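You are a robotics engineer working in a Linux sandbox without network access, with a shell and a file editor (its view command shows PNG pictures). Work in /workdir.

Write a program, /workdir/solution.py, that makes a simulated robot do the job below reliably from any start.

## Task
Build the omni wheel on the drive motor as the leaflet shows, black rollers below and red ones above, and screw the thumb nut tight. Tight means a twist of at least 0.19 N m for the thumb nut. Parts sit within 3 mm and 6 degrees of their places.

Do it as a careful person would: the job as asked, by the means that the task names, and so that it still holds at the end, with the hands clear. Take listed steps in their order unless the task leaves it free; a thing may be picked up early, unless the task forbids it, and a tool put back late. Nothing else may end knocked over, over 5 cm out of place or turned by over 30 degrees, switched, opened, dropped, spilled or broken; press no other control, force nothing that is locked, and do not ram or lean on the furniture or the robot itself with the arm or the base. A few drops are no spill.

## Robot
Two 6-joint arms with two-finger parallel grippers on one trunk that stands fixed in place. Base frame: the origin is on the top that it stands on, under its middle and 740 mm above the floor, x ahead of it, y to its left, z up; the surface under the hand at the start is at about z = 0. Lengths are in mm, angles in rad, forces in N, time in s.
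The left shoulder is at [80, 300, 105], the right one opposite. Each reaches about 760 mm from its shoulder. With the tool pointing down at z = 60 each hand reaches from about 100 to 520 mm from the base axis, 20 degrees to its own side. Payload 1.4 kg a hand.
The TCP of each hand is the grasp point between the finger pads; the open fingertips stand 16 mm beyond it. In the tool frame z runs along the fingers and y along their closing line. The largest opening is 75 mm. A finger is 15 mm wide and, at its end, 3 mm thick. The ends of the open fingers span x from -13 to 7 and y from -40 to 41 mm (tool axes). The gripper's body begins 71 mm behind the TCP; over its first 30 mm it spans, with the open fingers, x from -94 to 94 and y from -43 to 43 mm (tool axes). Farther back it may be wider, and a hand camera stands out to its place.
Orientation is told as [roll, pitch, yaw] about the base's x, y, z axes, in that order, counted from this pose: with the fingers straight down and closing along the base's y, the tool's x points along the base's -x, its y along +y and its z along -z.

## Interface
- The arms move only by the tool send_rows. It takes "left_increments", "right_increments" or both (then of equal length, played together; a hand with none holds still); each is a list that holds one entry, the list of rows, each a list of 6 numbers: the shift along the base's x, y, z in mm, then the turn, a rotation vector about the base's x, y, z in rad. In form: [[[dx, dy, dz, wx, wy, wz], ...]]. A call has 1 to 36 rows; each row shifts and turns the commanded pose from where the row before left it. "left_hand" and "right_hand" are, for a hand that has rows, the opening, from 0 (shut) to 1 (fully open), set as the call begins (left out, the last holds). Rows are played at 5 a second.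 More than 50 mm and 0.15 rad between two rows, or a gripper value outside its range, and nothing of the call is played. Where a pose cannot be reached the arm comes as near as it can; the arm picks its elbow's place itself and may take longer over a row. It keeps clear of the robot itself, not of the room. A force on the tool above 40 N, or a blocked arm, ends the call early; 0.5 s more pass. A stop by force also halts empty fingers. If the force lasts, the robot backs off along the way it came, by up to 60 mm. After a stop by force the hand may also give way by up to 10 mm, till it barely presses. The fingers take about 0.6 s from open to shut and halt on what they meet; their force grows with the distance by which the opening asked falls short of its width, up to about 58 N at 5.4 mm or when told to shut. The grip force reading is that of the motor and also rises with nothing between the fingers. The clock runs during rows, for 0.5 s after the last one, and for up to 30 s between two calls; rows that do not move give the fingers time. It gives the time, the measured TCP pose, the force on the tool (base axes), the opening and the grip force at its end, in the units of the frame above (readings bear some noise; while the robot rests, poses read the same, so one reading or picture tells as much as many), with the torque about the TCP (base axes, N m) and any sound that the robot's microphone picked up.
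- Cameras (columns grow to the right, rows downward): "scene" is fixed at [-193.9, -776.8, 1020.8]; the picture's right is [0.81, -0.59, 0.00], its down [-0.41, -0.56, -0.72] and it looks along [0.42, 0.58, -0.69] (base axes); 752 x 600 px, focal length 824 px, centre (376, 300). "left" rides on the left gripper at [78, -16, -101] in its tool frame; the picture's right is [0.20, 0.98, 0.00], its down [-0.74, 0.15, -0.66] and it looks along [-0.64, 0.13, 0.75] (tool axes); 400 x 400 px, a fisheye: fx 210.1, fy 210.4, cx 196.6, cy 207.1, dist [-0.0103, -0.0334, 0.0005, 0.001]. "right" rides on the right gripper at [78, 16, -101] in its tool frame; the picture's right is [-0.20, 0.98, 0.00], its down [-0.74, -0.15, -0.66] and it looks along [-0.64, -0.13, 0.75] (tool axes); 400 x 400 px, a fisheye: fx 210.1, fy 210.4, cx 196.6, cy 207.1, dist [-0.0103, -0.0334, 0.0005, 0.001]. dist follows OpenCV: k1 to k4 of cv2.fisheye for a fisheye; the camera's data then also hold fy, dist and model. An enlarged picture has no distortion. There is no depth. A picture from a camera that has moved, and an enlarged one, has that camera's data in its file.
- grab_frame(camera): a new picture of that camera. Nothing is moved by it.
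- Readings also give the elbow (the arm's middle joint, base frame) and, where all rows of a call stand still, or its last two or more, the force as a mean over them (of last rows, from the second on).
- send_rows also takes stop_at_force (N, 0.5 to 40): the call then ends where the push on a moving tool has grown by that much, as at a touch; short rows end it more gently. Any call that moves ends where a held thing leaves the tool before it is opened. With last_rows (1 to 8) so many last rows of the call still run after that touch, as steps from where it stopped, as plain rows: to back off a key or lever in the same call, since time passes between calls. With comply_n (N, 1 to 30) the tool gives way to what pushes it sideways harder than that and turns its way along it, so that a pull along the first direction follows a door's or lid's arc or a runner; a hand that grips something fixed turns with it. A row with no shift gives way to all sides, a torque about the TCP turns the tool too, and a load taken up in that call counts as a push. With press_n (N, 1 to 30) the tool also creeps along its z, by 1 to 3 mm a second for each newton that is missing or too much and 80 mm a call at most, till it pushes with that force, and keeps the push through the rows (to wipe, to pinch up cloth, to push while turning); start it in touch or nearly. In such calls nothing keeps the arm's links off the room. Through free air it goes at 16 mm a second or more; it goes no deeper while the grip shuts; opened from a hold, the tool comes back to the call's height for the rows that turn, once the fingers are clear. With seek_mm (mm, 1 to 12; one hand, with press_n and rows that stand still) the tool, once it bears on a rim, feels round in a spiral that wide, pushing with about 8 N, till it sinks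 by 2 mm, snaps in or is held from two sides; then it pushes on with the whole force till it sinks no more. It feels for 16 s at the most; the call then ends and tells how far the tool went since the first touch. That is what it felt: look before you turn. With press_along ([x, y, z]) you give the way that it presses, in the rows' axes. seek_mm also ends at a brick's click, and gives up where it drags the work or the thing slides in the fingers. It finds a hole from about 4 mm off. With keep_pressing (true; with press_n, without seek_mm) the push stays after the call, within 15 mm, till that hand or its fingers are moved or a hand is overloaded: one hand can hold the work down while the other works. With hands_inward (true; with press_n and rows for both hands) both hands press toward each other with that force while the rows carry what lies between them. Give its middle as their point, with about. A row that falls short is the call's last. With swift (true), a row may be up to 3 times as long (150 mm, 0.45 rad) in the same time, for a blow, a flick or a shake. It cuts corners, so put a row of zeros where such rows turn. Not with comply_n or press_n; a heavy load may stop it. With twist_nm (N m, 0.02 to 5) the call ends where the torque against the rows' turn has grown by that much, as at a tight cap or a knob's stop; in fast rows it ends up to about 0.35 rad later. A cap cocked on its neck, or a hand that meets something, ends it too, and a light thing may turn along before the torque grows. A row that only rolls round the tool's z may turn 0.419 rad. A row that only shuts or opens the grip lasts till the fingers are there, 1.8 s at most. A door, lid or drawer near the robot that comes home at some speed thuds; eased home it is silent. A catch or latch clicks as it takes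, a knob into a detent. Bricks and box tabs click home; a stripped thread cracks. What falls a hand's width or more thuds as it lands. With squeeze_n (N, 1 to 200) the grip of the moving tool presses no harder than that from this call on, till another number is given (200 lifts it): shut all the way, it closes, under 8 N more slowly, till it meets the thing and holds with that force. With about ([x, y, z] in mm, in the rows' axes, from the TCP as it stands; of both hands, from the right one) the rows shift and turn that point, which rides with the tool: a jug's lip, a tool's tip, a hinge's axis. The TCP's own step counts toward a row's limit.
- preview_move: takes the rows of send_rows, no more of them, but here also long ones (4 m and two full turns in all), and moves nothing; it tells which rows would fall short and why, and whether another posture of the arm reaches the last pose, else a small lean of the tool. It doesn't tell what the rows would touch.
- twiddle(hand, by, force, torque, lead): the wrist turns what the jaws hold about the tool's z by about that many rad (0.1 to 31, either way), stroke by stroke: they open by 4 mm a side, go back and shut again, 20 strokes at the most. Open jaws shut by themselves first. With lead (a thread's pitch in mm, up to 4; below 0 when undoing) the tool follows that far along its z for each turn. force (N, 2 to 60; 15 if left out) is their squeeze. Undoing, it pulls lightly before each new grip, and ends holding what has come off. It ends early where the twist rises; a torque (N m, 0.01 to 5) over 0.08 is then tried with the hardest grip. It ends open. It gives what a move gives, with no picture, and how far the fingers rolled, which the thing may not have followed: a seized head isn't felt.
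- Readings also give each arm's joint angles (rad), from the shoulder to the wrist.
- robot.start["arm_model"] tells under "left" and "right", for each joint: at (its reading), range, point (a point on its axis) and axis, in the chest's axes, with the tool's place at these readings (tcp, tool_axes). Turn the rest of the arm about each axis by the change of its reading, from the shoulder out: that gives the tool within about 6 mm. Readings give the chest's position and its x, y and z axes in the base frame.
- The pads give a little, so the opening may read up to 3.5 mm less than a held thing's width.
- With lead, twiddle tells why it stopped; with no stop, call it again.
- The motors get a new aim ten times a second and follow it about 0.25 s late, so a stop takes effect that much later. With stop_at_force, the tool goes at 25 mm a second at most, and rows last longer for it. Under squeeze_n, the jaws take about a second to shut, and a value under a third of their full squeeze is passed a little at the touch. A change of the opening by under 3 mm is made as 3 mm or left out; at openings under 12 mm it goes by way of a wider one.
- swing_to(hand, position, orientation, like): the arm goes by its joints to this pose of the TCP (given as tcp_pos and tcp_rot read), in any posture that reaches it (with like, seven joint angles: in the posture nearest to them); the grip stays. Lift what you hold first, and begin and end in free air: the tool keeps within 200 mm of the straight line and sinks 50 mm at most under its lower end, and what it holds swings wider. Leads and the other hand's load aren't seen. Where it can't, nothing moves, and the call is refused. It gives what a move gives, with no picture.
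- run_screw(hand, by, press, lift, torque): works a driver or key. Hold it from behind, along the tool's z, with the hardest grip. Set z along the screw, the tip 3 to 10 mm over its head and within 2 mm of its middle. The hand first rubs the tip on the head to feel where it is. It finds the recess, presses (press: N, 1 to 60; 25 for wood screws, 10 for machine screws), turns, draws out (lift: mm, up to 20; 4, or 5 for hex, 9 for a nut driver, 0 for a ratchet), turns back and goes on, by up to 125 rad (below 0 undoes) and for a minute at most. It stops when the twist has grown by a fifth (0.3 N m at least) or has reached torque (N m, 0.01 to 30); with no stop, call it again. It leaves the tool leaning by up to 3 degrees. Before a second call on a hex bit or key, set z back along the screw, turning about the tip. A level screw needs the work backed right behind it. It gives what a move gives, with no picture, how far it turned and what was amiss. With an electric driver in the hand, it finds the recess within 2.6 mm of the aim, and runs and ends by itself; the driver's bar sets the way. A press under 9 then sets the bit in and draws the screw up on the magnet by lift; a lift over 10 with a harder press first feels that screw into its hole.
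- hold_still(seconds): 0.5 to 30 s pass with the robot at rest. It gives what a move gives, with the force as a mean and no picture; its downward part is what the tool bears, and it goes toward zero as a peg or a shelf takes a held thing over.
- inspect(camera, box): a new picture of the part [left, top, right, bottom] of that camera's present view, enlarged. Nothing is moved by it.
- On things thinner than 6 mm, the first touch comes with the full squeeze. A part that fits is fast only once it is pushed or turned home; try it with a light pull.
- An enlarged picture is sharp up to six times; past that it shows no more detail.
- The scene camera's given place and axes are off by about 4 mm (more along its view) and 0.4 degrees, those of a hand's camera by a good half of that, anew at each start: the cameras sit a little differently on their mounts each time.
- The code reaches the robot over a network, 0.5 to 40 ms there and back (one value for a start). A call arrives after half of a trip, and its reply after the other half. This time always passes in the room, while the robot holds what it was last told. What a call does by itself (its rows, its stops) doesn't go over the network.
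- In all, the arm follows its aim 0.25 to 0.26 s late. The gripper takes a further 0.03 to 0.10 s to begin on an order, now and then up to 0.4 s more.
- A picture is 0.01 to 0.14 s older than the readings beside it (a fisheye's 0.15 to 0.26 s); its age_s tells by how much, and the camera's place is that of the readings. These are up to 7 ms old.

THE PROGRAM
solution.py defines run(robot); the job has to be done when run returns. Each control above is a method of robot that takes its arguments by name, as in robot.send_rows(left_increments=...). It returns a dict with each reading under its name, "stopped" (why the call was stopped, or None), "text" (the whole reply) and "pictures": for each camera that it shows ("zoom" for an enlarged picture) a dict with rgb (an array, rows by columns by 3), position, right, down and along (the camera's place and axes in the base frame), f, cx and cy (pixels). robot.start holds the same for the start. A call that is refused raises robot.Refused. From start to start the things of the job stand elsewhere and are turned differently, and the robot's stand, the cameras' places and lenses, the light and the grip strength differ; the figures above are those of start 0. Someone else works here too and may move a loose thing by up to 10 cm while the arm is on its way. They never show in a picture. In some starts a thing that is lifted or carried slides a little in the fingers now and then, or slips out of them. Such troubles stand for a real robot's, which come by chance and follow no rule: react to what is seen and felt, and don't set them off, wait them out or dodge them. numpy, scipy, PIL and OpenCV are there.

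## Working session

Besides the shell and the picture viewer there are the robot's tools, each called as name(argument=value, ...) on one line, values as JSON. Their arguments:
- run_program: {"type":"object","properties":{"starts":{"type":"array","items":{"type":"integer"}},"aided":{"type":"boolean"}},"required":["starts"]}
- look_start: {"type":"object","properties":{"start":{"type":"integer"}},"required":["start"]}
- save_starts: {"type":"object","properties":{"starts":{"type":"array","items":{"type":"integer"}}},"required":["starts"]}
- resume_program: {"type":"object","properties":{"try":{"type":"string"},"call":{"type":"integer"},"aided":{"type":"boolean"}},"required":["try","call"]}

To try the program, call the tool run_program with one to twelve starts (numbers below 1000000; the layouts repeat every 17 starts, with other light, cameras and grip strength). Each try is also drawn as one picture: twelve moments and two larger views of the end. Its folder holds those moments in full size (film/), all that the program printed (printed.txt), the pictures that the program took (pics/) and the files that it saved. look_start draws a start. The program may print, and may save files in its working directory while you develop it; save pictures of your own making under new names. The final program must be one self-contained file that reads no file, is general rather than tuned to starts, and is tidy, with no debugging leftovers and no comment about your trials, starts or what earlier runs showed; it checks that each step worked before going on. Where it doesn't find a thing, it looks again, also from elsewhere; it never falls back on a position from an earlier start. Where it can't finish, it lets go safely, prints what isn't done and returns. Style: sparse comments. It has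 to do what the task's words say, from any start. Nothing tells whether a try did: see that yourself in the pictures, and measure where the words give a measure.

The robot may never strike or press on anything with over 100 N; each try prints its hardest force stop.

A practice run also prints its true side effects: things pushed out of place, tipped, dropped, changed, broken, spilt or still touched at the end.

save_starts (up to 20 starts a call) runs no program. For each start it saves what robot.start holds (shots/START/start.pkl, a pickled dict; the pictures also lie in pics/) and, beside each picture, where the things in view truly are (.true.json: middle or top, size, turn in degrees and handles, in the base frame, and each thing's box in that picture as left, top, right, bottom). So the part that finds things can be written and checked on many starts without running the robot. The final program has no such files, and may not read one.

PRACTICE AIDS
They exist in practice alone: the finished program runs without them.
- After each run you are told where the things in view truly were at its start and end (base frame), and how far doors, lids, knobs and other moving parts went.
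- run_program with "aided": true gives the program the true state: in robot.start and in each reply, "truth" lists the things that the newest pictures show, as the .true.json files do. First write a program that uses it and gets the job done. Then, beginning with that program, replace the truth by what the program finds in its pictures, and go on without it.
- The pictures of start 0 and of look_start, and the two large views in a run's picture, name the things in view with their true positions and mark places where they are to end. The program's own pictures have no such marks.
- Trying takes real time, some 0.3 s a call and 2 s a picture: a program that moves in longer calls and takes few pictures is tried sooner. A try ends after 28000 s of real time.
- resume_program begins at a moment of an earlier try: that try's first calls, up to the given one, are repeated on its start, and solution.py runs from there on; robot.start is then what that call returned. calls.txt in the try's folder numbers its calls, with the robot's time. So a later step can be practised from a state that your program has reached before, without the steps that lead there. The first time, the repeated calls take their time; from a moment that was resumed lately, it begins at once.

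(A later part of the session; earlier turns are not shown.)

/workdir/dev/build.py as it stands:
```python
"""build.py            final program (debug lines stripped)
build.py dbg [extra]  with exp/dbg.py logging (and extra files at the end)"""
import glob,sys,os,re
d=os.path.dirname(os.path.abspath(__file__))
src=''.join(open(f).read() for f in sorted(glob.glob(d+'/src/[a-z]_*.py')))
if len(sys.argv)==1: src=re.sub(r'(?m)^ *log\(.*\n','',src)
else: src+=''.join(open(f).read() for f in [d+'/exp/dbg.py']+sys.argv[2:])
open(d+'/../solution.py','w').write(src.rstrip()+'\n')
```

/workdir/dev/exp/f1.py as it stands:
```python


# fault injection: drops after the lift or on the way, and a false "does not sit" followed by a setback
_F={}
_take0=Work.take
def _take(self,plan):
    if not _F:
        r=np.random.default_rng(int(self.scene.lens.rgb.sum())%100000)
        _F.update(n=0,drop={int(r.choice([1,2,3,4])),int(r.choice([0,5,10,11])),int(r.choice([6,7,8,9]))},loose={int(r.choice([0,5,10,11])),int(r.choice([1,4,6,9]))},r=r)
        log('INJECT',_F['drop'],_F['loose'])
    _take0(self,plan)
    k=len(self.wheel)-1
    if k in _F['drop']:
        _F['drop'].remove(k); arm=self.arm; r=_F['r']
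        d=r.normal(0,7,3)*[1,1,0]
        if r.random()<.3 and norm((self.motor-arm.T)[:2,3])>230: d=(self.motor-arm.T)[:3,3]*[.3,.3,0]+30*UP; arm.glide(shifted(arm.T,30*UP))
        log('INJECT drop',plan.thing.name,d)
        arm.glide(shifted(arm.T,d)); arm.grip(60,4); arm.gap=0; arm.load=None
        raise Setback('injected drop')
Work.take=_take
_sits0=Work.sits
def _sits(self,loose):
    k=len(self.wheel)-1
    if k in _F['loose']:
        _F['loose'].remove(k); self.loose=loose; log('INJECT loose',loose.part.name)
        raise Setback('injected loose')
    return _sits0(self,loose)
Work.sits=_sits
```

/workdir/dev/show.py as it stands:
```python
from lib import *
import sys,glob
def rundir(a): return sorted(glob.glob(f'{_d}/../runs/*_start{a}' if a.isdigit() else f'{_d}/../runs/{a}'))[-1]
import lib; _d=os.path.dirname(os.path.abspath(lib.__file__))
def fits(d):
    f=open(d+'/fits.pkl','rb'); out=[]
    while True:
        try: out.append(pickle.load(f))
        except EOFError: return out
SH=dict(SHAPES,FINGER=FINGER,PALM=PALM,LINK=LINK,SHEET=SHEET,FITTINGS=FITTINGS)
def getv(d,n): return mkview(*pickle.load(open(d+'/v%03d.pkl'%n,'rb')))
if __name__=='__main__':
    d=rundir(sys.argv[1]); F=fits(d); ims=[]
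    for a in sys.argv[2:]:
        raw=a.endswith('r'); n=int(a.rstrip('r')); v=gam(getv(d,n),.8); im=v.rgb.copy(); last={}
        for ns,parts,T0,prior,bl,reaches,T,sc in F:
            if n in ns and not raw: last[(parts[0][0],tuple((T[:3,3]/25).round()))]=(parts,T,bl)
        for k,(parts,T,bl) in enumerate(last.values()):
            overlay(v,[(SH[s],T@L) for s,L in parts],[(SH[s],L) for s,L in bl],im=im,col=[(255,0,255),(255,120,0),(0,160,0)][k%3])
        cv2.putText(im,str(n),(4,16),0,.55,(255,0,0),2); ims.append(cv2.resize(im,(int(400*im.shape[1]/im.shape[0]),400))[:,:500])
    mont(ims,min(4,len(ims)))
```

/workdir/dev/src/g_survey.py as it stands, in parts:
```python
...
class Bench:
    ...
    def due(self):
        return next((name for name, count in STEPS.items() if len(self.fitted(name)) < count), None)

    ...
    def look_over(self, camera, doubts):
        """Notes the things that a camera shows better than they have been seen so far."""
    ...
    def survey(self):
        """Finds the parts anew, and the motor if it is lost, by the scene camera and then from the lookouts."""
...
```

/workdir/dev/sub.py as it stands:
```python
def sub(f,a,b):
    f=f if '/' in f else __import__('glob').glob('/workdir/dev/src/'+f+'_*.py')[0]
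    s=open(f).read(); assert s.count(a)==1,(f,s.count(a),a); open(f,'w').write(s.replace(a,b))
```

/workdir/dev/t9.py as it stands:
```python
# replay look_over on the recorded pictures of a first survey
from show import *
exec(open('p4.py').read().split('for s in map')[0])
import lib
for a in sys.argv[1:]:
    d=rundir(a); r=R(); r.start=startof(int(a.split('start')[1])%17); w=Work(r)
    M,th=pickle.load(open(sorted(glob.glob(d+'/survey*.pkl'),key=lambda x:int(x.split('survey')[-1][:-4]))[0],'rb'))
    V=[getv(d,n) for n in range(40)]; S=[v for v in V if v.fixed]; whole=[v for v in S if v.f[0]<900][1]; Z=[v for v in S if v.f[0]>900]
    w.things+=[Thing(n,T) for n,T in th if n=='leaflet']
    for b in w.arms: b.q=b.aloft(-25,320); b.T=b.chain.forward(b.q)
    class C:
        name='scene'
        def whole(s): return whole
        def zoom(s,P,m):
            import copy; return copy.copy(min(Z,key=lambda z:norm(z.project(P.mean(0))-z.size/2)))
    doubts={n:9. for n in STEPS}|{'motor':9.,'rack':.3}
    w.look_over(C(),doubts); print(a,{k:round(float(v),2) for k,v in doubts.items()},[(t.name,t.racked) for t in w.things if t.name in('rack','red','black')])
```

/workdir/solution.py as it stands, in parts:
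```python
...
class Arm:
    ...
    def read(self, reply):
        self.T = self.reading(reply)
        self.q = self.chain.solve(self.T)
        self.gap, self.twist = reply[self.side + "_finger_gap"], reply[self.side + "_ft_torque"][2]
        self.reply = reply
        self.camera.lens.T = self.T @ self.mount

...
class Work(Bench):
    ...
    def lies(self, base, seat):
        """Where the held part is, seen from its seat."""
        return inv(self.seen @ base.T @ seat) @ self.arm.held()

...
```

```bash
cd /workdir/dev; cat > /tmp/ed.py <<'EOF'
from sub import sub
sub('e','''        self.failed_at = []
''','''        self.failed_at, self.leeway = [], 0
''')
sub('e','''        return np.min(room, 0)

    def slack''','''        return np.min(room, 0) + self.leeway

    def slack''')
sub('h','arm.gap)[0] < -self.failures:','arm.gap)[0] < -1:')
sub('z','''    for _ in range(60):
        try:
''','''    for _ in range(60):
        for arm in work.arms:
            arm.leeway = min(work.failures, 6)
            arm.failed_at = arm.failed_at if trouble else []
        try:
''')
sub('z','''            for arm in work.arms:
                arm.failed_at.clear()
''','')
EOF
PYTHONPATH=. python3 /tmp/ed.py; python3 p10.py | awk '{print $1,$2,$3,$4,$5,$6,$7,$8,$9,$10}' | paste - - - | cut -c1-200;  ls ../runs | grep -E '^02[46]' | tr '\n' ' '; (python3 p5.py 3 026_start135 026_start136 026_start139 026_start140 026_start142 026_start143 > /tmp/a.txt 2>&1 &  python3 p5.py 3 026_start146 026_start148 026_start149 026_start151 026_start163 026_start168 > /tmp/b.txt 2>&1; wait); cat /tmp/a.txt /tmp/b.txt
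```

```text
r 75 0 -10 5 106 r 127.5 own -6	r 75 0 -10 15 106 r 115.0 own -7	r 75 0 -10 25 106 r 97.5 own -16
r 75 0 -10 35 106 r 85.0 own -27	r 75 0 10 5 106 r 130.0 own -5	r 75 0 10 15 106 r 112.5 own -9
r 75 0 10 25 106 r 95.0 own -19	r 75 0 10 35 106 r 85.0 own -27	r 75 3 -10 -5 106 r 115.0 own -12
r 75 3 -10 -15 106 r 105.0 own -12	r 75 3 -10 -25 106 r 92.5 own -23	r 75 3 -10 -35 106 r 82.5 own -30
r 75 3 10 -5 106 r 125.0 own -9	r 75 3 10 -15 106 r 112.5 own -10	r 75 3 10 -25 106 r 100.0 own -16
r 75 3 10 -35 106 r 87.5 own -26	r 75 0 0 0 90 r 130.0 own -4	r 75 0 0 20 90 r 100.0 own -16
r 75 0 0 0 60 r 122.5 own -10	r 75 0 0 20 60 r 100.0 own -14	right 75 0 0 0 30 never ["the arm would
r 75 0 0 20 30 r 90.0 own -24	right 75 0 0 0 0 never ["the arm would	right 75 0 0 20 0 never ["the arm would
left 75 3 40 5 106 never ['the arm would	l 75 3 40 -5 106 r 125.0 own -10	l 75 3 40 -15 106 r 110.0 own -15
l 75 3 40 -25 106 r 97.5 own -18	left 75 3 50 5 106 never ['the arm would	l 75 3 50 -5 106 r 125.0 own -10
l 75 3 50 -15 106 r 107.5 own -17	l 75 3 50 -25 106 r 97.5 own -17	r 41 0 -10 5 106 r 110.0 own -7
r 41 0 -10 15 106 r 95.0 own -10	r 41 0 -10 25 106 r 82.5 own -17	r 41 0 -10 35 106 r 72.5 own -26
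r 41 0 10 5 106 r 112.5 own -5	r 41 0 10 15 106 r 95.0 own -9	r 41 0 10 25 106 r 80.0 own -20
r 41 0 10 35 106 r 72.5 own -26	r 41 3 -10 -5 106 r 100.0 own -11	r 41 3 -10 -15 106 r 90.0 own -11
r 41 3 -10 -25 106 r 77.5 own -23	r 41 3 -10 -35 106 r 72.5 own -27	r 41 3 10 -5 106 r 110.0 own -7
r 41 3 10 -15 106 r 97.5 own -8	r 41 3 10 -25 106 r 85.0 own -16	r 41 3 10 -35 106 r 72.5 own -28
r 41 0 0 0 90 r 112.5 own -6	r 41 0 0 20 90 r 85.0 own -15	r 41 0 0 0 60 r 110.0 own -12
r 41 0 0 20 60 r 87.5 own -13	right 41 0 0 0 30 never ["the arm would	r 41 0 0 20 30 r 90.0 own -24
right 41 0 0 0 0 never ["the arm would	right 41 0 0 20 0 never ["the arm would	l 41 3 40 5 106 r 120.0 own -8
l 41 3 40 -5 106 r 107.5 own -9	l 41 3 40 -15 106 r 90.0 own -16	l 41 3 40 -25 106 r 80.0 own -21
l 41 3 50 5 106 r 120.0 own -9	l 41 3 50 -5 106 r 105.0 own -12	l 41 3 50 -15 106 r 87.5 own -18
l 41 3 50 -25 106 r 77.5 own -23		
024_start105 024_start112 024_start113 024_start114 024_start115 024_start116 024_start117 024_start118 024_start122 024_start123 024_start129 024_start134 026_start135 026_start136 026_start139 026_start140 026_start142 026_start143 026_start146 026_start148 026_start149 026_start151 026_start163 026_start168 135 16 whL15/0 blL15/1 blL35/2 blR10/1 blR10/0 blL20/1 reL30/2 reL35/2 reR15/1 reR10/0 yeL15/1 nuR30/2 14s
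135 16 whL15/0 blL15/1 blL35/2 blR10/1 blR15/0 blL20/1 reL30/1 reL35/2 reR15/1 reR15/0 yeL15/1 nuR30/2 13s
135 16 whL15/0 blR15/1 blL15/1 blR15/1 blR15/0 blL20/1 reL30/2 reL35/2 reR15/1 reR15/0 yeL15/1 nuR30/2 11s
136 0 whL20/0 blR10/1 blR10/0 blR10/0 blR15/0 blL20/1 reR10/2 reR10/0 reR10/0 reR10/0 yeL20/1 nuL25/1 5s
136 0 whL20/0 blR10/1 blR10/0 blR10/0 blR10/0 blL20/1 reR10/2 reR10/0 reR10/0 reR10/0 yeL20/1 nuL25/1 4s
136 0 whL20/0 blR10/1 blR10/0 blR10/0 blR10/0 blL20/1 reR10/2 reR10/0 reR10/0 reR10/0 yeL20/1 nuL25/1 4s
139 3 whL25/0 blR10/1 blR10/0 blR15/0 blR10/3 blL30/2 reR10/1 reR10/0 reR5/1 reR25/1 yeR30/1 nuR10/0 7s
139 3 whL25/0 blR10/1 blR10/0 blR15/0 black>TABLE!!! blL30/2 reR10/1 reR10/0 reR25/1 reR5/2 yeR30/1 nuR15/0 9s
139 3 whL25/0 blR10/1 blR10/0 blR15/0 blR5/3 blL30/2 reR10/1 reR10/0 reR5/1 reR30/2 yeR30/1 nuR10/0 8s
140 4 whL15/0 blR15/1 blR10/0 blR10/0 blR10/0 blL20/1 reR15/2 reR15/0 reR10/0 reR10/0 yeR20/0 nuR20/0 5s
140 4 whL15/0 blL25/1 blR10/1 blR10/0 blR10/0 blL20/1 reR15/2 reR15/0 reR10/0 reR10/1 yeR20/0 nuR20/0 6s
140 4 whL15/0 blL25/1 blR10/1 blR10/0 blR10/0 blL20/1 reR15/2 reR15/0 reR10/0 reR10/1 yeR20/0 nuR20/0 7s
142 6 whL20/0 blL15/0 blL25/1 blL30/3 blR25/2 blL20/1 reR15/1 reL20/1 reR25/2 reR30/1 yeL15/1 nuR30/4 12s
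142 6 whL20/0 blL20/1 blL15/0 blR25/3 blR35/2 blL20/1 reR15/1 reL15/1 reR25/2 reR45/4[c12] yeL15/1 nuR30/5 15s
142 6 whL20/0 blL20/1 blL20/1 blR25/3 blR25/1 blL20/1 reR15/1 reL20/1 reR30/3 reR35/2 yeL15/1 nuR25/4 14s
143 7 whL15/0 blL15/0 blL35/3 blL-10/3 blR15/1 blL15/1 reL10/2 reL25/1 reR25/2 reR10/0 yeL15/1 nuL15/0 9s
143 7 whL15/0 blL15/0 blL35/3 blR15/1 blR10/0 blL15/1 reR25/2 reL20/2 reL25/1 reR10/1 yeL15/1 nuL20/0 7s
143 7 whL15/0 blL15/0 blL40/3 blR15/1 blR10/0 blL15/1 reR25/2 reL20/2 reL25/1 reR10/1 yeL15/1 nuL15/0 8s
146 10 whL35/2 blL35/3 blR25/2 blL10/1 blL25/1 blL50/11 reR40/4 reL25/2 reL25/1 reL5/0 yeR50/9[c9] nuR45/5[c15] 8s
146 10 whL35/2 blL35/3 blR25/2 blL10/1 blL25/1 blL50/8 reR40/4 reL25/2 reL25/1 reL10/0 yeR40/6 nuR45/5[c15] 7s
146 10 whL35/2 blL40/4 blR25/2 blL15/1 blL25/1 blue>TABLE!!! reR40/5[c15] reL30/2 reL25/1 reL5/1 yeR50/13[c9] nuR45/5[c15] 7s
148 12 whL20/0 blL10/4 blR10/1 blR10/0 blR10/0 blL20/1 reR15/3 reR20/1 reR10/0 reR10/0 yeL20/1 nuL25/1 8s
148 12 whL20/0 blR35/5 blR10/0 blR10/0 blR10/0 blL20/1 reR15/2 reR15/0 reR10/0 reR10/0 yeL20/1 nuL25/1 9s
148 12 whL20/0 blL10/5 blR10/1 blR10/0 blR10/0 blL20/1 reR15/3 reR20/1 reR10/0 reR10/0 yeL20/1 nuL25/1 9s
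149 13 whL20/0 blR10/1 blR10/0 blR10/0 blR20/1 blL20/1 reR10/1 reR10/0 reR10/0 reR15/0 yeL15/1 nuL30/1 6s
149 13 whL15/0 blR10/1 blR10/0 blR10/0 blR20/0 blL20/1 reR10/1 reR10/0 reR10/0 reR15/0 yeL15/1 nuL30/1 6s
149 13 whL20/0 blR10/1 blR10/0 blR10/0 blR25/1 blL20/1 reR10/1 reR10/0 reR10/0 reR15/0 yeL15/1 nuR15/3 8s
151 15 whL30/1 blR25/2 blR20/0 blR10/0 black>TABLE blL25/2 blL40/3 reR40/9 reR40/3 reR15/0 reR15/0 yeL35/3 nuL40/3 21s
151 15 whL30/1 blR25/2 blR20/0 blR10/0 black>TABLE blL25/2 blL40/3 reR40/9 reR35/2 reR20/0 reR15/0 yeL35/3 nuR35/3 20s
151 15 whL30/1 blR25/2 blR20/0 blR10/0 black>TABLE blL25/2 blL40/3 reR40/9 reR35/2 reR20/0 reR15/0 yeL35/3 nuR35/3 20s
163 10 whL35/2 blL35/3 blR25/2 blL10/1 blL20/1 blL50/10[c16] reR40/5[c15] reL25/2 reL25/1 reL10/0 yeR50/11[c7] nuR45/5[c15] 6s
163 10 whL35/3 blL40/3 blR25/2 blL10/1 blL25/1 blL50/8[c16] reR40/4 reL20/2 reL20/1 reL5/0 yeR45/9 nuR45/4[c15] 6s
163 10 whL35/3 blL25/2 blR25/2 blL10/1 blL20/1 blL50/7[c16] reR40/4 reL20/1 reL20/0 reL5/0 yeR50/8[c7] nuR45/4[c15] 5s
168 15 whL30/1 blR25/2 blR20/0 blR10/0 black>TABLE blL25/2 blL40/3 reR40/10 reR40/3 reR20/0 reR20/0 yeL35/3 nuL40/3 21s
168 15 whL30/1 blL25/9 blR30/2 blR20/1 blR10/0 blL40/4 reR35/12 reR45/3 reR20/1 reR20/0 yeL35/3 nuL40/3 14s
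168 15 whL30/1 blR25/2 blR15/0 blR20/0 black>TABLE blL25/2 blL40/3 reR35/7 reR35/2 reR15/0 reR25/1 yeL35/3 nuR30/3 22s
```

```bash
cd /workdir/dev; cat > /tmp/ed.py <<'EOF'
from sub import sub
sub('g','''    def survey(self):
        """Finds the parts anew, and the motor if it is lost, by the scene camera and then from the lookouts."""''','''    def survey(self, doubted):
        """Finds the parts anew, and the motor if it is lost, by the scene camera and then from the lookouts.

        The doubted kinds are sought from the lookouts even if the scene camera shows them well.
        """''')
sub('g','''        self.look_over(self.scene, doubts)
        for k,''','''        self.look_over(self.scene, doubts)
        doubts |= {name: max(doubts[name], 0.01) for name in doubted if doubts.get(name)}
        for k,''')
sub('z','work.survey()','work.survey([work.due()] * (work.failures % 3 == 2))')
EOF
PYTHONPATH=. python3 /tmp/ed.py; grep -n 'survey' exp/dbg.py mock.py | cut -c1-200; for s in 135 168; do grep -v '^  mv\|^  fit' ../runs/028_start$s/log.txt | grep -B48 'does not go in' | grep -E 'PLAN|held|roller left|SETB|LIES|^line 19' | cut -c1-150; echo; done
```

```text
exp/dbg.py:40:_survey0=Bench.survey
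exp/dbg.py:41:def _survey(self):
exp/dbg.py:42:    t=time.process_time(); _survey0(self)
exp/dbg.py:44:    pickle.dump((self.motor,[(x.name,x.T) for x in self.things]),open('survey%d.pkl'%_N[0],'wb'))
exp/dbg.py:45:Bench.survey=_survey
mock.py:46:Bench.begin=begin; Bench.survey=lambda self: None
line 19.50 above 37.97 miss [-0.8  1.7] turn [ 0.4  0.8 -0.2]
line 19.50 above 18.95 miss [-0.5  0.4] turn [0.1 0.1 0.4]
line 19.50 above 19.67 miss [-0.5 -0.1] turn [0.  0.1 0.3]
roller left 0.00 [ 0.4  0.7 18.1 -0.6 -0.2  2.4] read 112.60 [-3.6, -4.2, 2.4]
line 19.50 above 17.59 miss [-0.8 -0.1] turn [-0.3 -0.1 -2.1]
line 19.50 above 15.72 miss [0.1 2.1] turn [-1.9 -3.5  0.4]
line 19.50 above 15.46 miss [ 0.4 -0.9] turn [-0.2 -0.4  0.2]
line 19.50 above 15.55 miss [-0.4  0. ] turn [0.2 0.3 0.1]
roller left -0.75 [-0.4 -0.4  2.8 -0.8 -0.9  0.1] read 99.90 [-1.7, -1.5, -1.2]
LIES black [ 0.2 -4.7  5.9  0.  -0.   7.3] 0.76 z 94.42 yaw 148.58
LIES black [ 0.1 -4.9  6.1  0.  -0.5  7.5] 0.75 z 94.58 yaw 148.52
line 19.50 above 4.20 miss [-1.9 -2.2] turn [ 1.5  3.4 -6.4]
line 19.50 above 23.88 miss [-3.8 -2.1] turn [1.2 2.  3. ]
line 19.50 above 19.97 miss [-1.1 -0.5] turn [1.7 3.1 0.4]
line 19.50 above 20.46 miss [-3.3 -0.7] turn [0.4 0.7 0.3]
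line 19.50 above 21.78 miss [-1.2 -0.7] turn [-0.1 -0.3  0.1]
line 19.50 above 21.90 miss [-0.8 -0.4] turn [-0.2 -0.4  0.1]
roller left -0.75 [ 0.2  1.8 20.4  2.5  0.5  1.2] read 114.30 [-3.5, -1.1, 2.3]
line 19.50 above 20.27 miss [-1.3 -1.1] turn [-0.5 -0.9 -0.6]
line 19.50 above 17.94 miss [0.3 2.6] turn [-2.3 -4.2  0.1]
line 19.50 above 18.96 miss [ 0.7 -0.4] turn [ 0.   0.1 -0.1]
line 19.50 above 18.96 miss [ 0.7 -0.5] turn [ 0.   0.1 -0. ]
line 19.50 above 18.58 miss [ 0.6 -0.3] turn [0.3 0.6 0.8]
roller left -1.00 [-1.4  1.  16.6  1.6 -0.7  0.5] read 112.30 [-1.9, -2.9, 3.9]
line 19.50 above 19.87 miss [ 3.1 -1. ] turn [-0.7 -1.5  0.8]
line 19.50 above 19.65 miss [0.8 0.2] turn [0.6 1.1 0.2]
line 19.50 above 19.42 miss [0.7 0.4] turn [0.8 1.5 0. ]
line 19.50 above 19.53 miss [0.7 0.4] turn [0.8 1.5 0.1]
line 19.50 above 19.58 miss [0.8 0.5] turn [0.8 1.5 0. ]
roller left 1.75 [ 1.8 -0.5 15.6  7.3  0.4  0.9] read 113.20 [-3.3, -3.2, 3.1]
line 19.50 above 19.97 miss [-3.6  2.5] turn [-0.3 -0.5 -0.6]
line 19.50 above 20.82 miss [-3.3  1.8] turn [-2.6 -4.6 -0.5]
line 19.50 above 19.30 miss [-0.6  0.9] turn [-0.3 -0.5 -0.2]
line 19.50 above 19.48 miss [-0.3  0.1] turn [-0.9 -1.6  0.2]
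roller left -2.75 [-1.6  1.4 18.2  3.1  1.6 -0.1] read 112.80 [-5.0, -4.3, 2.0]
line 19.50 above 18.72 miss [-1.4 -0.2] turn [-1.4 -2.5  0.2]
line 19.50 above 19.78 miss [-0.6 -0.8] turn [-1.5 -2.9  1. ]
line 19.50 above 19.15 miss [ 0.8 -0. ] turn [-0.8 -1.4  0. ]
line 19.50 above 18.99 miss [0.9 0. ] turn [-0.6 -1.2  0. ]
line 19.50 above 19.09 miss [0.9 0. ] turn [-0.6 -1.1  0.2]
roller left -2.75 [-2.1  0.6 18.6  2.7  1.9  1.4] read 112.40 [1.9, -3.2, 5.1]
SETBACK the black roller does not go in

held [ 0.9 -0.5 -1.  -0.1 -1.3  0.3] 25.80
line 19.50 above 44.83 miss [0.4 1.1] turn [0.  0.  0.3]
line 19.50 above 21.76 miss [0.4 1.1] turn [ 0.4  0.  -0.1]
line 19.50 above 24.32 miss [-1.5 -0. ] turn [-0.1  0.   0.4]
line 19.50 above 26.60 miss [-0.3  0.4] turn [-0.1 -0.   0.1]
roller left 0.00 [-0.7  0.2  1.8  4.2 -0.2 -0.1] read 125.40 [-5.2, -2.3, -1.4]
LIES red [-0.8 -0.1  0.3  0.  -0.   0.2] 0.90 z 116.80 yaw 51.09
PLAN red 2.81 right pitch 40.00 [-8.   0.   6.4] [ 33.5  31.6 116.5]
held [ 1.  -0.6  0.9 -0.  -1.5  0.3] 25.50
line 19.50 above 40.57 miss [ 0.5 -1.1] turn [ 0.  -0.2 -0.3]
line 19.50 above 18.45 miss [ 0.5 -0.6] turn [ 0.  -0.1 -0.1]
line 19.50 above 18.62 miss [ 0.3 -0.3] turn [ 0.  -0.  -0.2]
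roller left 0.00 [ 0.7  0.8  4.  -3.9  0.4  0. ] read 140.90 [2.7, 3.2, 2.4]
line 19.50 above 17.63 miss [0.7 0.2] turn [ 0.  -0.1 -0.2]
line 19.50 above 17.77 miss [0.6 0. ] turn [ 0.  -0.1 -0.2]
roller left 0.00 [ 0.5  0.7  3.8 -3.9  0.5  0. ] read 140.80 [1.0, 1.4, 0.6]
line 19.50 above 17.82 miss [ 0.6 -0. ] turn [ 0.  -0.1 -0.2]
roller left 0.00 [ 0.3  0.8  4.7 -4.   0.6  0.1] read 141.50 [1.5, 2.5, 1.9]
line 19.50 above 23.69 miss [0.7 0.3] turn [ 0.   0.  -0.2]
line 19.50 above 19.54 miss [ 0.2 -0. ] turn [-0.   0.2 -0.1]
roller left 0.00 [-0.   0.8  3.6 -4.1  0.7 -0.2] read 140.10 [3.5, 6.2, 2.2]
line 19.50 above 18.65 miss [ 0.2 -0.1] turn [-0.   0.2 -0. ]
roller left 0.00 [ 0.2  1.   3.8 -4.2  0.8 -0.3] read 140.60 [-0.7, -1.0, -0.5]
line 19.50 above 19.65 miss [0.3 0.1] turn [-0.   0.3  0. ]
roller left 0.00 [ 0.9  1.4  4.4 -4.2  0.9 -0.2] read 141.20 [-0.1, 0.3, 0.7]
line 19.50 above 19.37 miss [1.3 0.6] turn [-0.   0.3  0. ]
line 19.50 above 19.35 miss [1.2 0.6] turn [-0.   0.2 -0. ]
line 19.50 above 20.50 miss [-0.6  0.5] turn [-0.1  0.8  0.1]
line 19.50 above 20.45 miss [-0.5  0.4] turn [-0.   0.7  0.1]
roller left 0.00 [-0.5  1.1  4.2 -4.1  1.3 -0.2] read 140.80 [-3.0, -5.0, -2.8]
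SETBACK the red roller does not go in
```

```bash
cd /workdir/dev; grep -v '^  mv' ../runs/028_start135/log.txt | grep -B190 -A70 'does not go in' | grep -B3 -E 'roller left|LIES|PLAN|SETB|held' | grep -v '^--' | cut -c1-130 | head -80; grep -E 'PLAN|INJECT|SETB' ../runs/028_start135/log.txt | head -12
```

```text
  fit [214, 215] motor s 0.44 n 597 d [-0.2  4.4  0.7  1.  -0.5 -0.3]
  fit [214, 215] motor s 0.43 n 601 d [-0.1 -0.4  5.2  0.8 -0.3 -0.4]
  fit [214, 215] white s 0.51 n 559 d [-0.   0.2 -0.3  0.8  0.6  0.2]
roller left -1.00 [-1.4  1.  16.6  1.6 -0.7  0.5] read 112.30 [-1.9, -2.9, 3.9]
  fit [226, 227] motor s 0.42 n 606 d [-0.1  4.6  0.6 -0.  -0.1  0.1]
  fit [226, 227] motor s 0.42 n 610 d [-0.  -0.   5.   0.1  0.   0. ]
  fit [226, 227] white s 0.38 n 585 d [ 0.3 -0.2  0.5 -0.1 -0.2 -0.3]
roller left 1.75 [ 1.8 -0.5 15.6  7.3  0.4  0.9] read 113.20 [-3.3, -3.2, 3.1]
  fit [236, 237] motor s 0.48 n 618 d [-0.1  4.6  0.3  0.6 -0.3 -0.4]
  fit [236, 237] motor s 0.48 n 622 d [-0.  -0.   4.5  0.9 -0.4 -0.6]
  fit [236, 237] white s 0.53 n 534 d [-0.1  0.5 -0.7  0.8  0.8  0.4]
roller left -2.75 [-1.6  1.4 18.2  3.1  1.6 -0.1] read 112.80 [-5.0, -4.3, 2.0]
  fit [248, 249] motor s 0.45 n 627 d [-0.1  4.9  0.1  0.2 -0.1 -0.1]
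  fit [248, 249] motor s 0.47 n 612 d [ 0.   0.2  3.9  1.  -0.3 -0.7]
  fit [248, 249] white s 0.51 n 539 d [-0.3  0.   0.1  0.6  0.9  0.4]
roller left -2.75 [-2.1  0.6 18.6  2.7  1.9  1.4] read 112.40 [1.9, -3.2, 5.1]
  fit [250, 251] motor s 0.50 n 609 d [0.4 4.5 0.1 0.4 0.8 0.7]
  fit [250, 251] motor s 0.50 n 605 d [ 0.4 -0.3  4.9  0.5  0.7  0.6]
  fit [250, 251] white s 0.63 n 542 d [ 0.1 -0.4  0.1  0.1  0.3  0.2]
SETBACK the black roller does not go in
PLAN white 0.02 left pitch 15.00 [-3.7  0.  22.7] [ 0.  0. 80.]
INJECT {8, 1, 5} {10, 6}
SETBACK stopped in row 6 (left hand): the held thing left the tool; the commanded pose is now the measured one
PLAN white 0.57 left pitch 15.00 [-3.7  0.  22.7] [ 0.  0. 80.]
PLAN black 0.48 left pitch 15.00 [-4.5  0.   9.1] [-46.    0.2  88.5]
INJECT drop black [-8.7  6.8 -0. ]
SETBACK injected drop
PLAN black 3.57 left pitch 35.00 [-7.4  0.   7. ] [ -0.2 -46.   88.5]
PLAN black 1.35 right pitch 20.00 [-5.3  0.   8.7] [-46.    0.4  88.5]
PLAN black 0.12 right pitch 15.00 [-4.5  0.   9.1] [46.  -0.5 88.5]
PLAN black 5.91 right pitch 5.00 [2.1 0.  9.8] [-0.2 46.  88.5]
SETBACK the black roller does not go in
```

```bash
cd /workdir/dev; grep -v '^  mv' ../runs/028_start135/log.txt | awk '/PLAN black 5.91/{f=1} f' | grep -E 'roller left|LIES|SETB|held|spot|white s|^line' | cut -c1-110 | head -40; python3 show.py 028_start135 180 181 214 215 236 237 250 251
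```

```text
spot black 0.75 102 [17.9  7.9  5.6  8.4 -1.6  8.9]
held [ 6.3  1.4 -3.5  1.  35.  -0.1] 25.60
spot motor 0.76 341 [-3.6  4.   2.4  1.7  2.7  0. ]
  fit [163, 164] white s 0.76 n 534 d [ 0.1  0.  -0.1  0.  -0.1 -0. ]
line 42 above 86.06 miss [ 2.9 -1.9] turn [2.  4.2 0.3]
  fit [165, 166] white s 0.72 n 487 d [ 0.1  0.1 -0.2 -0.1 -0.   0.1]
line 42 above 37.97 miss [-0.8  1.7] turn [ 0.4  0.8 -0.2]
line 19.50 above 37.97 miss [-0.8  1.7] turn [ 0.4  0.8 -0.2]
  fit [167, 168] white s 0.66 n 570 d [ 0.1  0.  -0.1 -0.1 -0.   0.1]
line 19.50 above 18.95 miss [-0.5  0.4] turn [0.1 0.1 0.4]
  fit [169, 170] white s 0.66 n 569 d [ 0.1 -0.1 -0.1 -0.2  0.   0.1]
line 19.50 above 19.67 miss [-0.5 -0.1] turn [0.  0.1 0.3]
  fit [171, 172] white s 0.64 n 551 d [-0.2 -0.2  0.2  0.5  0.9  0.7]
roller left 0.00 [ 0.4  0.7 18.1 -0.6 -0.2  2.4] read 112.60 [-3.6, -4.2, 2.4]
  fit [173, 174] white s 0.65 n 540 d [ 0.1  0.  -0.1 -0.1 -0.  -0. ]
line 19.50 above 17.59 miss [-0.8 -0.1] turn [-0.3 -0.1 -2.1]
  fit [175, 176] white s 0.64 n 547 d [ 0.   0.  -0.1 -0.2 -0.1 -0. ]
line 19.50 above 15.72 miss [0.1 2.1] turn [-1.9 -3.5  0.4]
  fit [177, 178] white s 0.67 n 560 d [ 0.1  0.1 -0.1 -0.  -0.1  0. ]
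line 19.50 above 15.46 miss [ 0.4 -0.9] turn [-0.2 -0.4  0.2]
  fit [179, 180] white s 0.67 n 557 d [ 0.1  0.1 -0.1 -0.  -0.1  0. ]
line 19.50 above 15.55 miss [-0.4  0. ] turn [0.2 0.3 0.1]
  fit [181, 182] white s 0.66 n 578 d [ 0.1  0.1 -0.1  0.  -0.1  0. ]
roller left -0.75 [-0.4 -0.4  2.8 -0.8 -0.9  0.1] read 99.90 [-1.7, -1.5, -1.2]
LIES black [ 0.2 -4.7  5.9  0.  -0.   7.3] 0.76 z 94.42 yaw 148.58
LIES black [ 0.1 -4.9  6.1  0.  -0.5  7.5] 0.75 z 94.58 yaw 148.52
  fit [190, 191] white s 0.62 n 592 d [ 0.1  0.1 -0.2 -0.2 -0.5 -0.1]
line 19.50 above 4.20 miss [-1.9 -2.2] turn [ 1.5  3.4 -6.4]
  fit [192, 193] white s 0.70 n 534 d [ 0.   0.  -0.2  0.   0.  -0. ]
line 19.50 above 23.88 miss [-3.8 -2.1] turn [1.2 2.  3. ]
  fit [194, 195] white s 0.68 n 517 d [ 0.1  0.1 -0.2  0.  -0.  -0.1]
line 19.50 above 19.97 miss [-1.1 -0.5] turn [1.7 3.1 0.4]
  fit [196, 197] white s 0.64 n 535 d [ 0.1 -0.  -0.1 -0.   0.  -0.1]
line 19.50 above 20.46 miss [-3.3 -0.7] turn [0.4 0.7 0.3]
  fit [198, 199] white s 0.65 n 526 d [ 0.1 -0.  -0.1 -0.  -0.  -0.1]
line 19.50 above 21.78 miss [-1.2 -0.7] turn [-0.1 -0.3  0.1]
  fit [200, 201] white s 0.66 n 521 d [ 0.1 -0.  -0.1 -0.   0.  -0.1]
line 19.50 above 21.90 miss [-0.8 -0.4] turn [-0.2 -0.4  0.1]
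  fit [202, 203] white s 0.64 n 538 d [-0.3  0.1  0.1  1.1  1.2  0.9]
roller left -0.75 [ 0.2  1.8 20.4  2.5  0.5  1.2] read 114.30 [-3.5, -1.1, 2.3]
```

View /tmp/m.png

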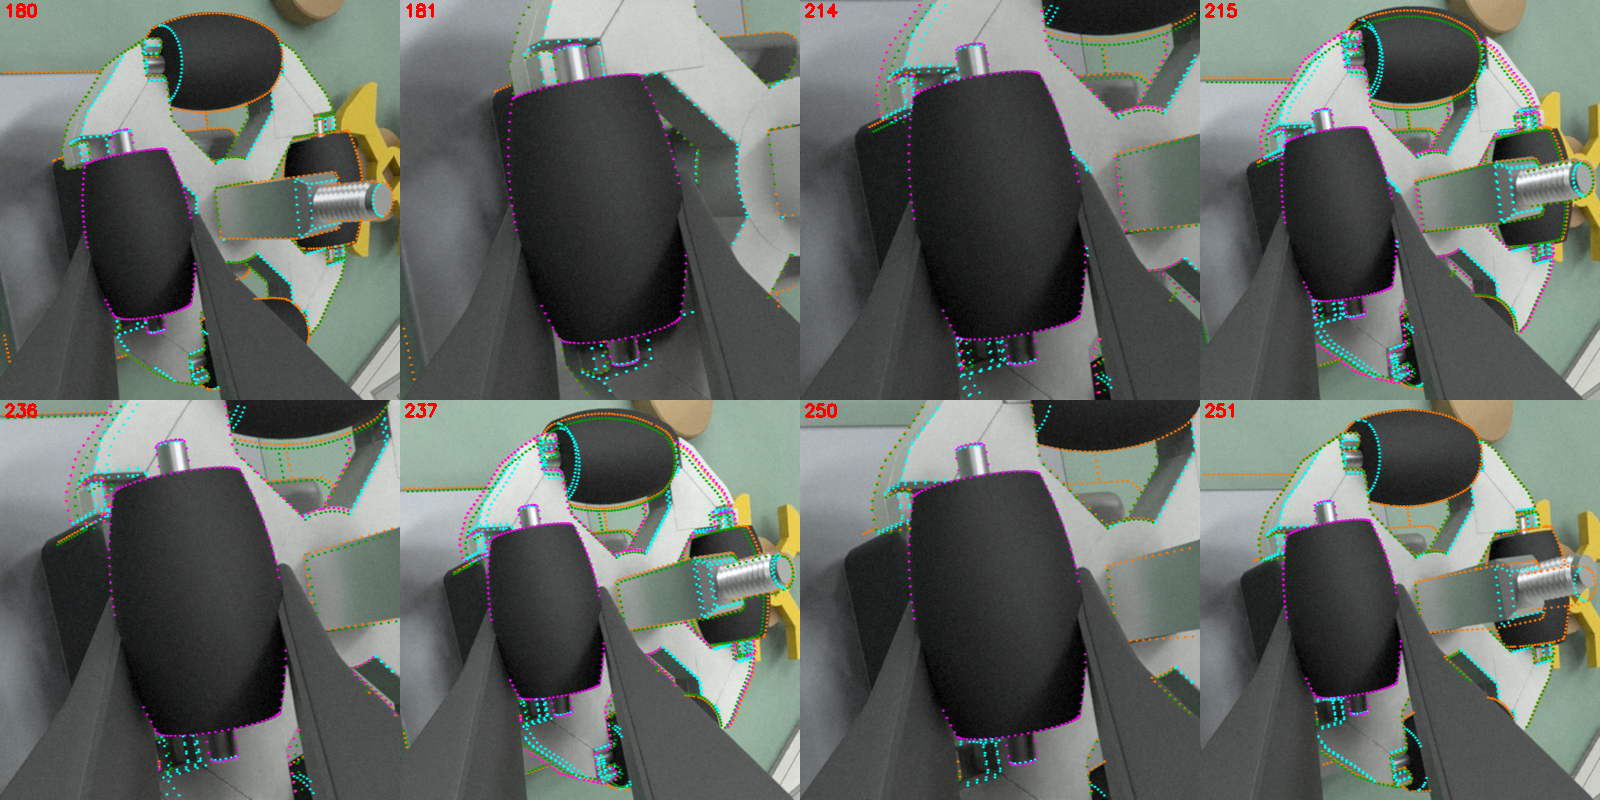

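```bash
cd /workdir/dev; cat > /tmp/ed.py <<'EOF'
from sub import sub
sub('h','''        for _ in range(7):
            aim =''','''        for tries in range(7):
            aim =''')
sub('h','if lies[2, 3] < 3 and self.let_go','if lies[2, 3] < min(3 + tries, 5) and self.let_go')
EOF
PYTHONPATH=. python3 /tmp/ed.py; sed -i 's/def _survey(self):/def _survey(self,d):/; s/_survey0(self)$/_survey0(self,d)/' exp/dbg.py; sed -i 's/Bench.survey=lambda self: None/Bench.survey=lambda self,d: None/' mock.py; sed -n 38,46p exp/dbg.py | cut -c1-150; (python3 mock.py 0 2>&1 | tail -4) & (python3 mock.py 3 2>&1 | tail -4); wait; python3 t9.py 026_start139 026_start149 | cut -c1-330; python3 build.py dbg exp/f1.py; python3 -c "import ast;ast.parse(open('../solution.py').read())"
```

```text
    pickle.dump((getattr(view,'n',-1),name,starts,[(_nm(s),L) for s,L in blockers],[(_nm(s),L) for s,L in riders],f.T,f.score),_LOCK); _LOCK.flush(); 
_LOCK=open('locks.pkl','wb')
_survey0=Bench.survey
def _survey(self,d):
    t=time.process_time(); _survey0(self,d)
    log('SURVEY','%.0fs'%(time.process_time()-t),'motor',self.motor[:2,3],yaw_of(self.motor)/DEG,*[(x.name,x.place.round(),round(yaw_of(x.T)/DEG)) for
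    pickle.dump((self.motor,[(x.name,x.T) for x in self.things]),open('survey%d.pkl'%_N[0],'wb'))
Bench.survey=_survey
_play0=Arm.play; _P=[0]
The wheel is built and the nut is tight.
0 {'rows': 288, 't': 640.3999999999988, 'swing': 31, 'pic': 231}
The wheel is built and the nut is tight.
3 {'rows': 296, 't': 664.9999999999982, 'swing': 30, 'pic': 231}
026_start139 {'white': -0.13, 'black': -0.78, 'blue': -0.29, 'red': -0.78, 'yellow': 9.0, 'nut': -0.32, 'motor': 9.0, 'rack': 0.0} [('rack', False), ('black', True), ('black', True), ('black', True), ('black', True), ('red', True), ('red', True), ('red', True), ('red', True)]
026_start149 {'white': 9.0, 'black': -0.79, 'blue': -0.24, 'red': -0.83, 'yellow': -0.33, 'nut': -0.29, 'motor': -0.08, 'rack': 0.0} [('rack', False), ('black', True), ('black', True), ('black', True), ('black', True), ('red', True), ('red', True), ('red', True), ('red', True)]
```

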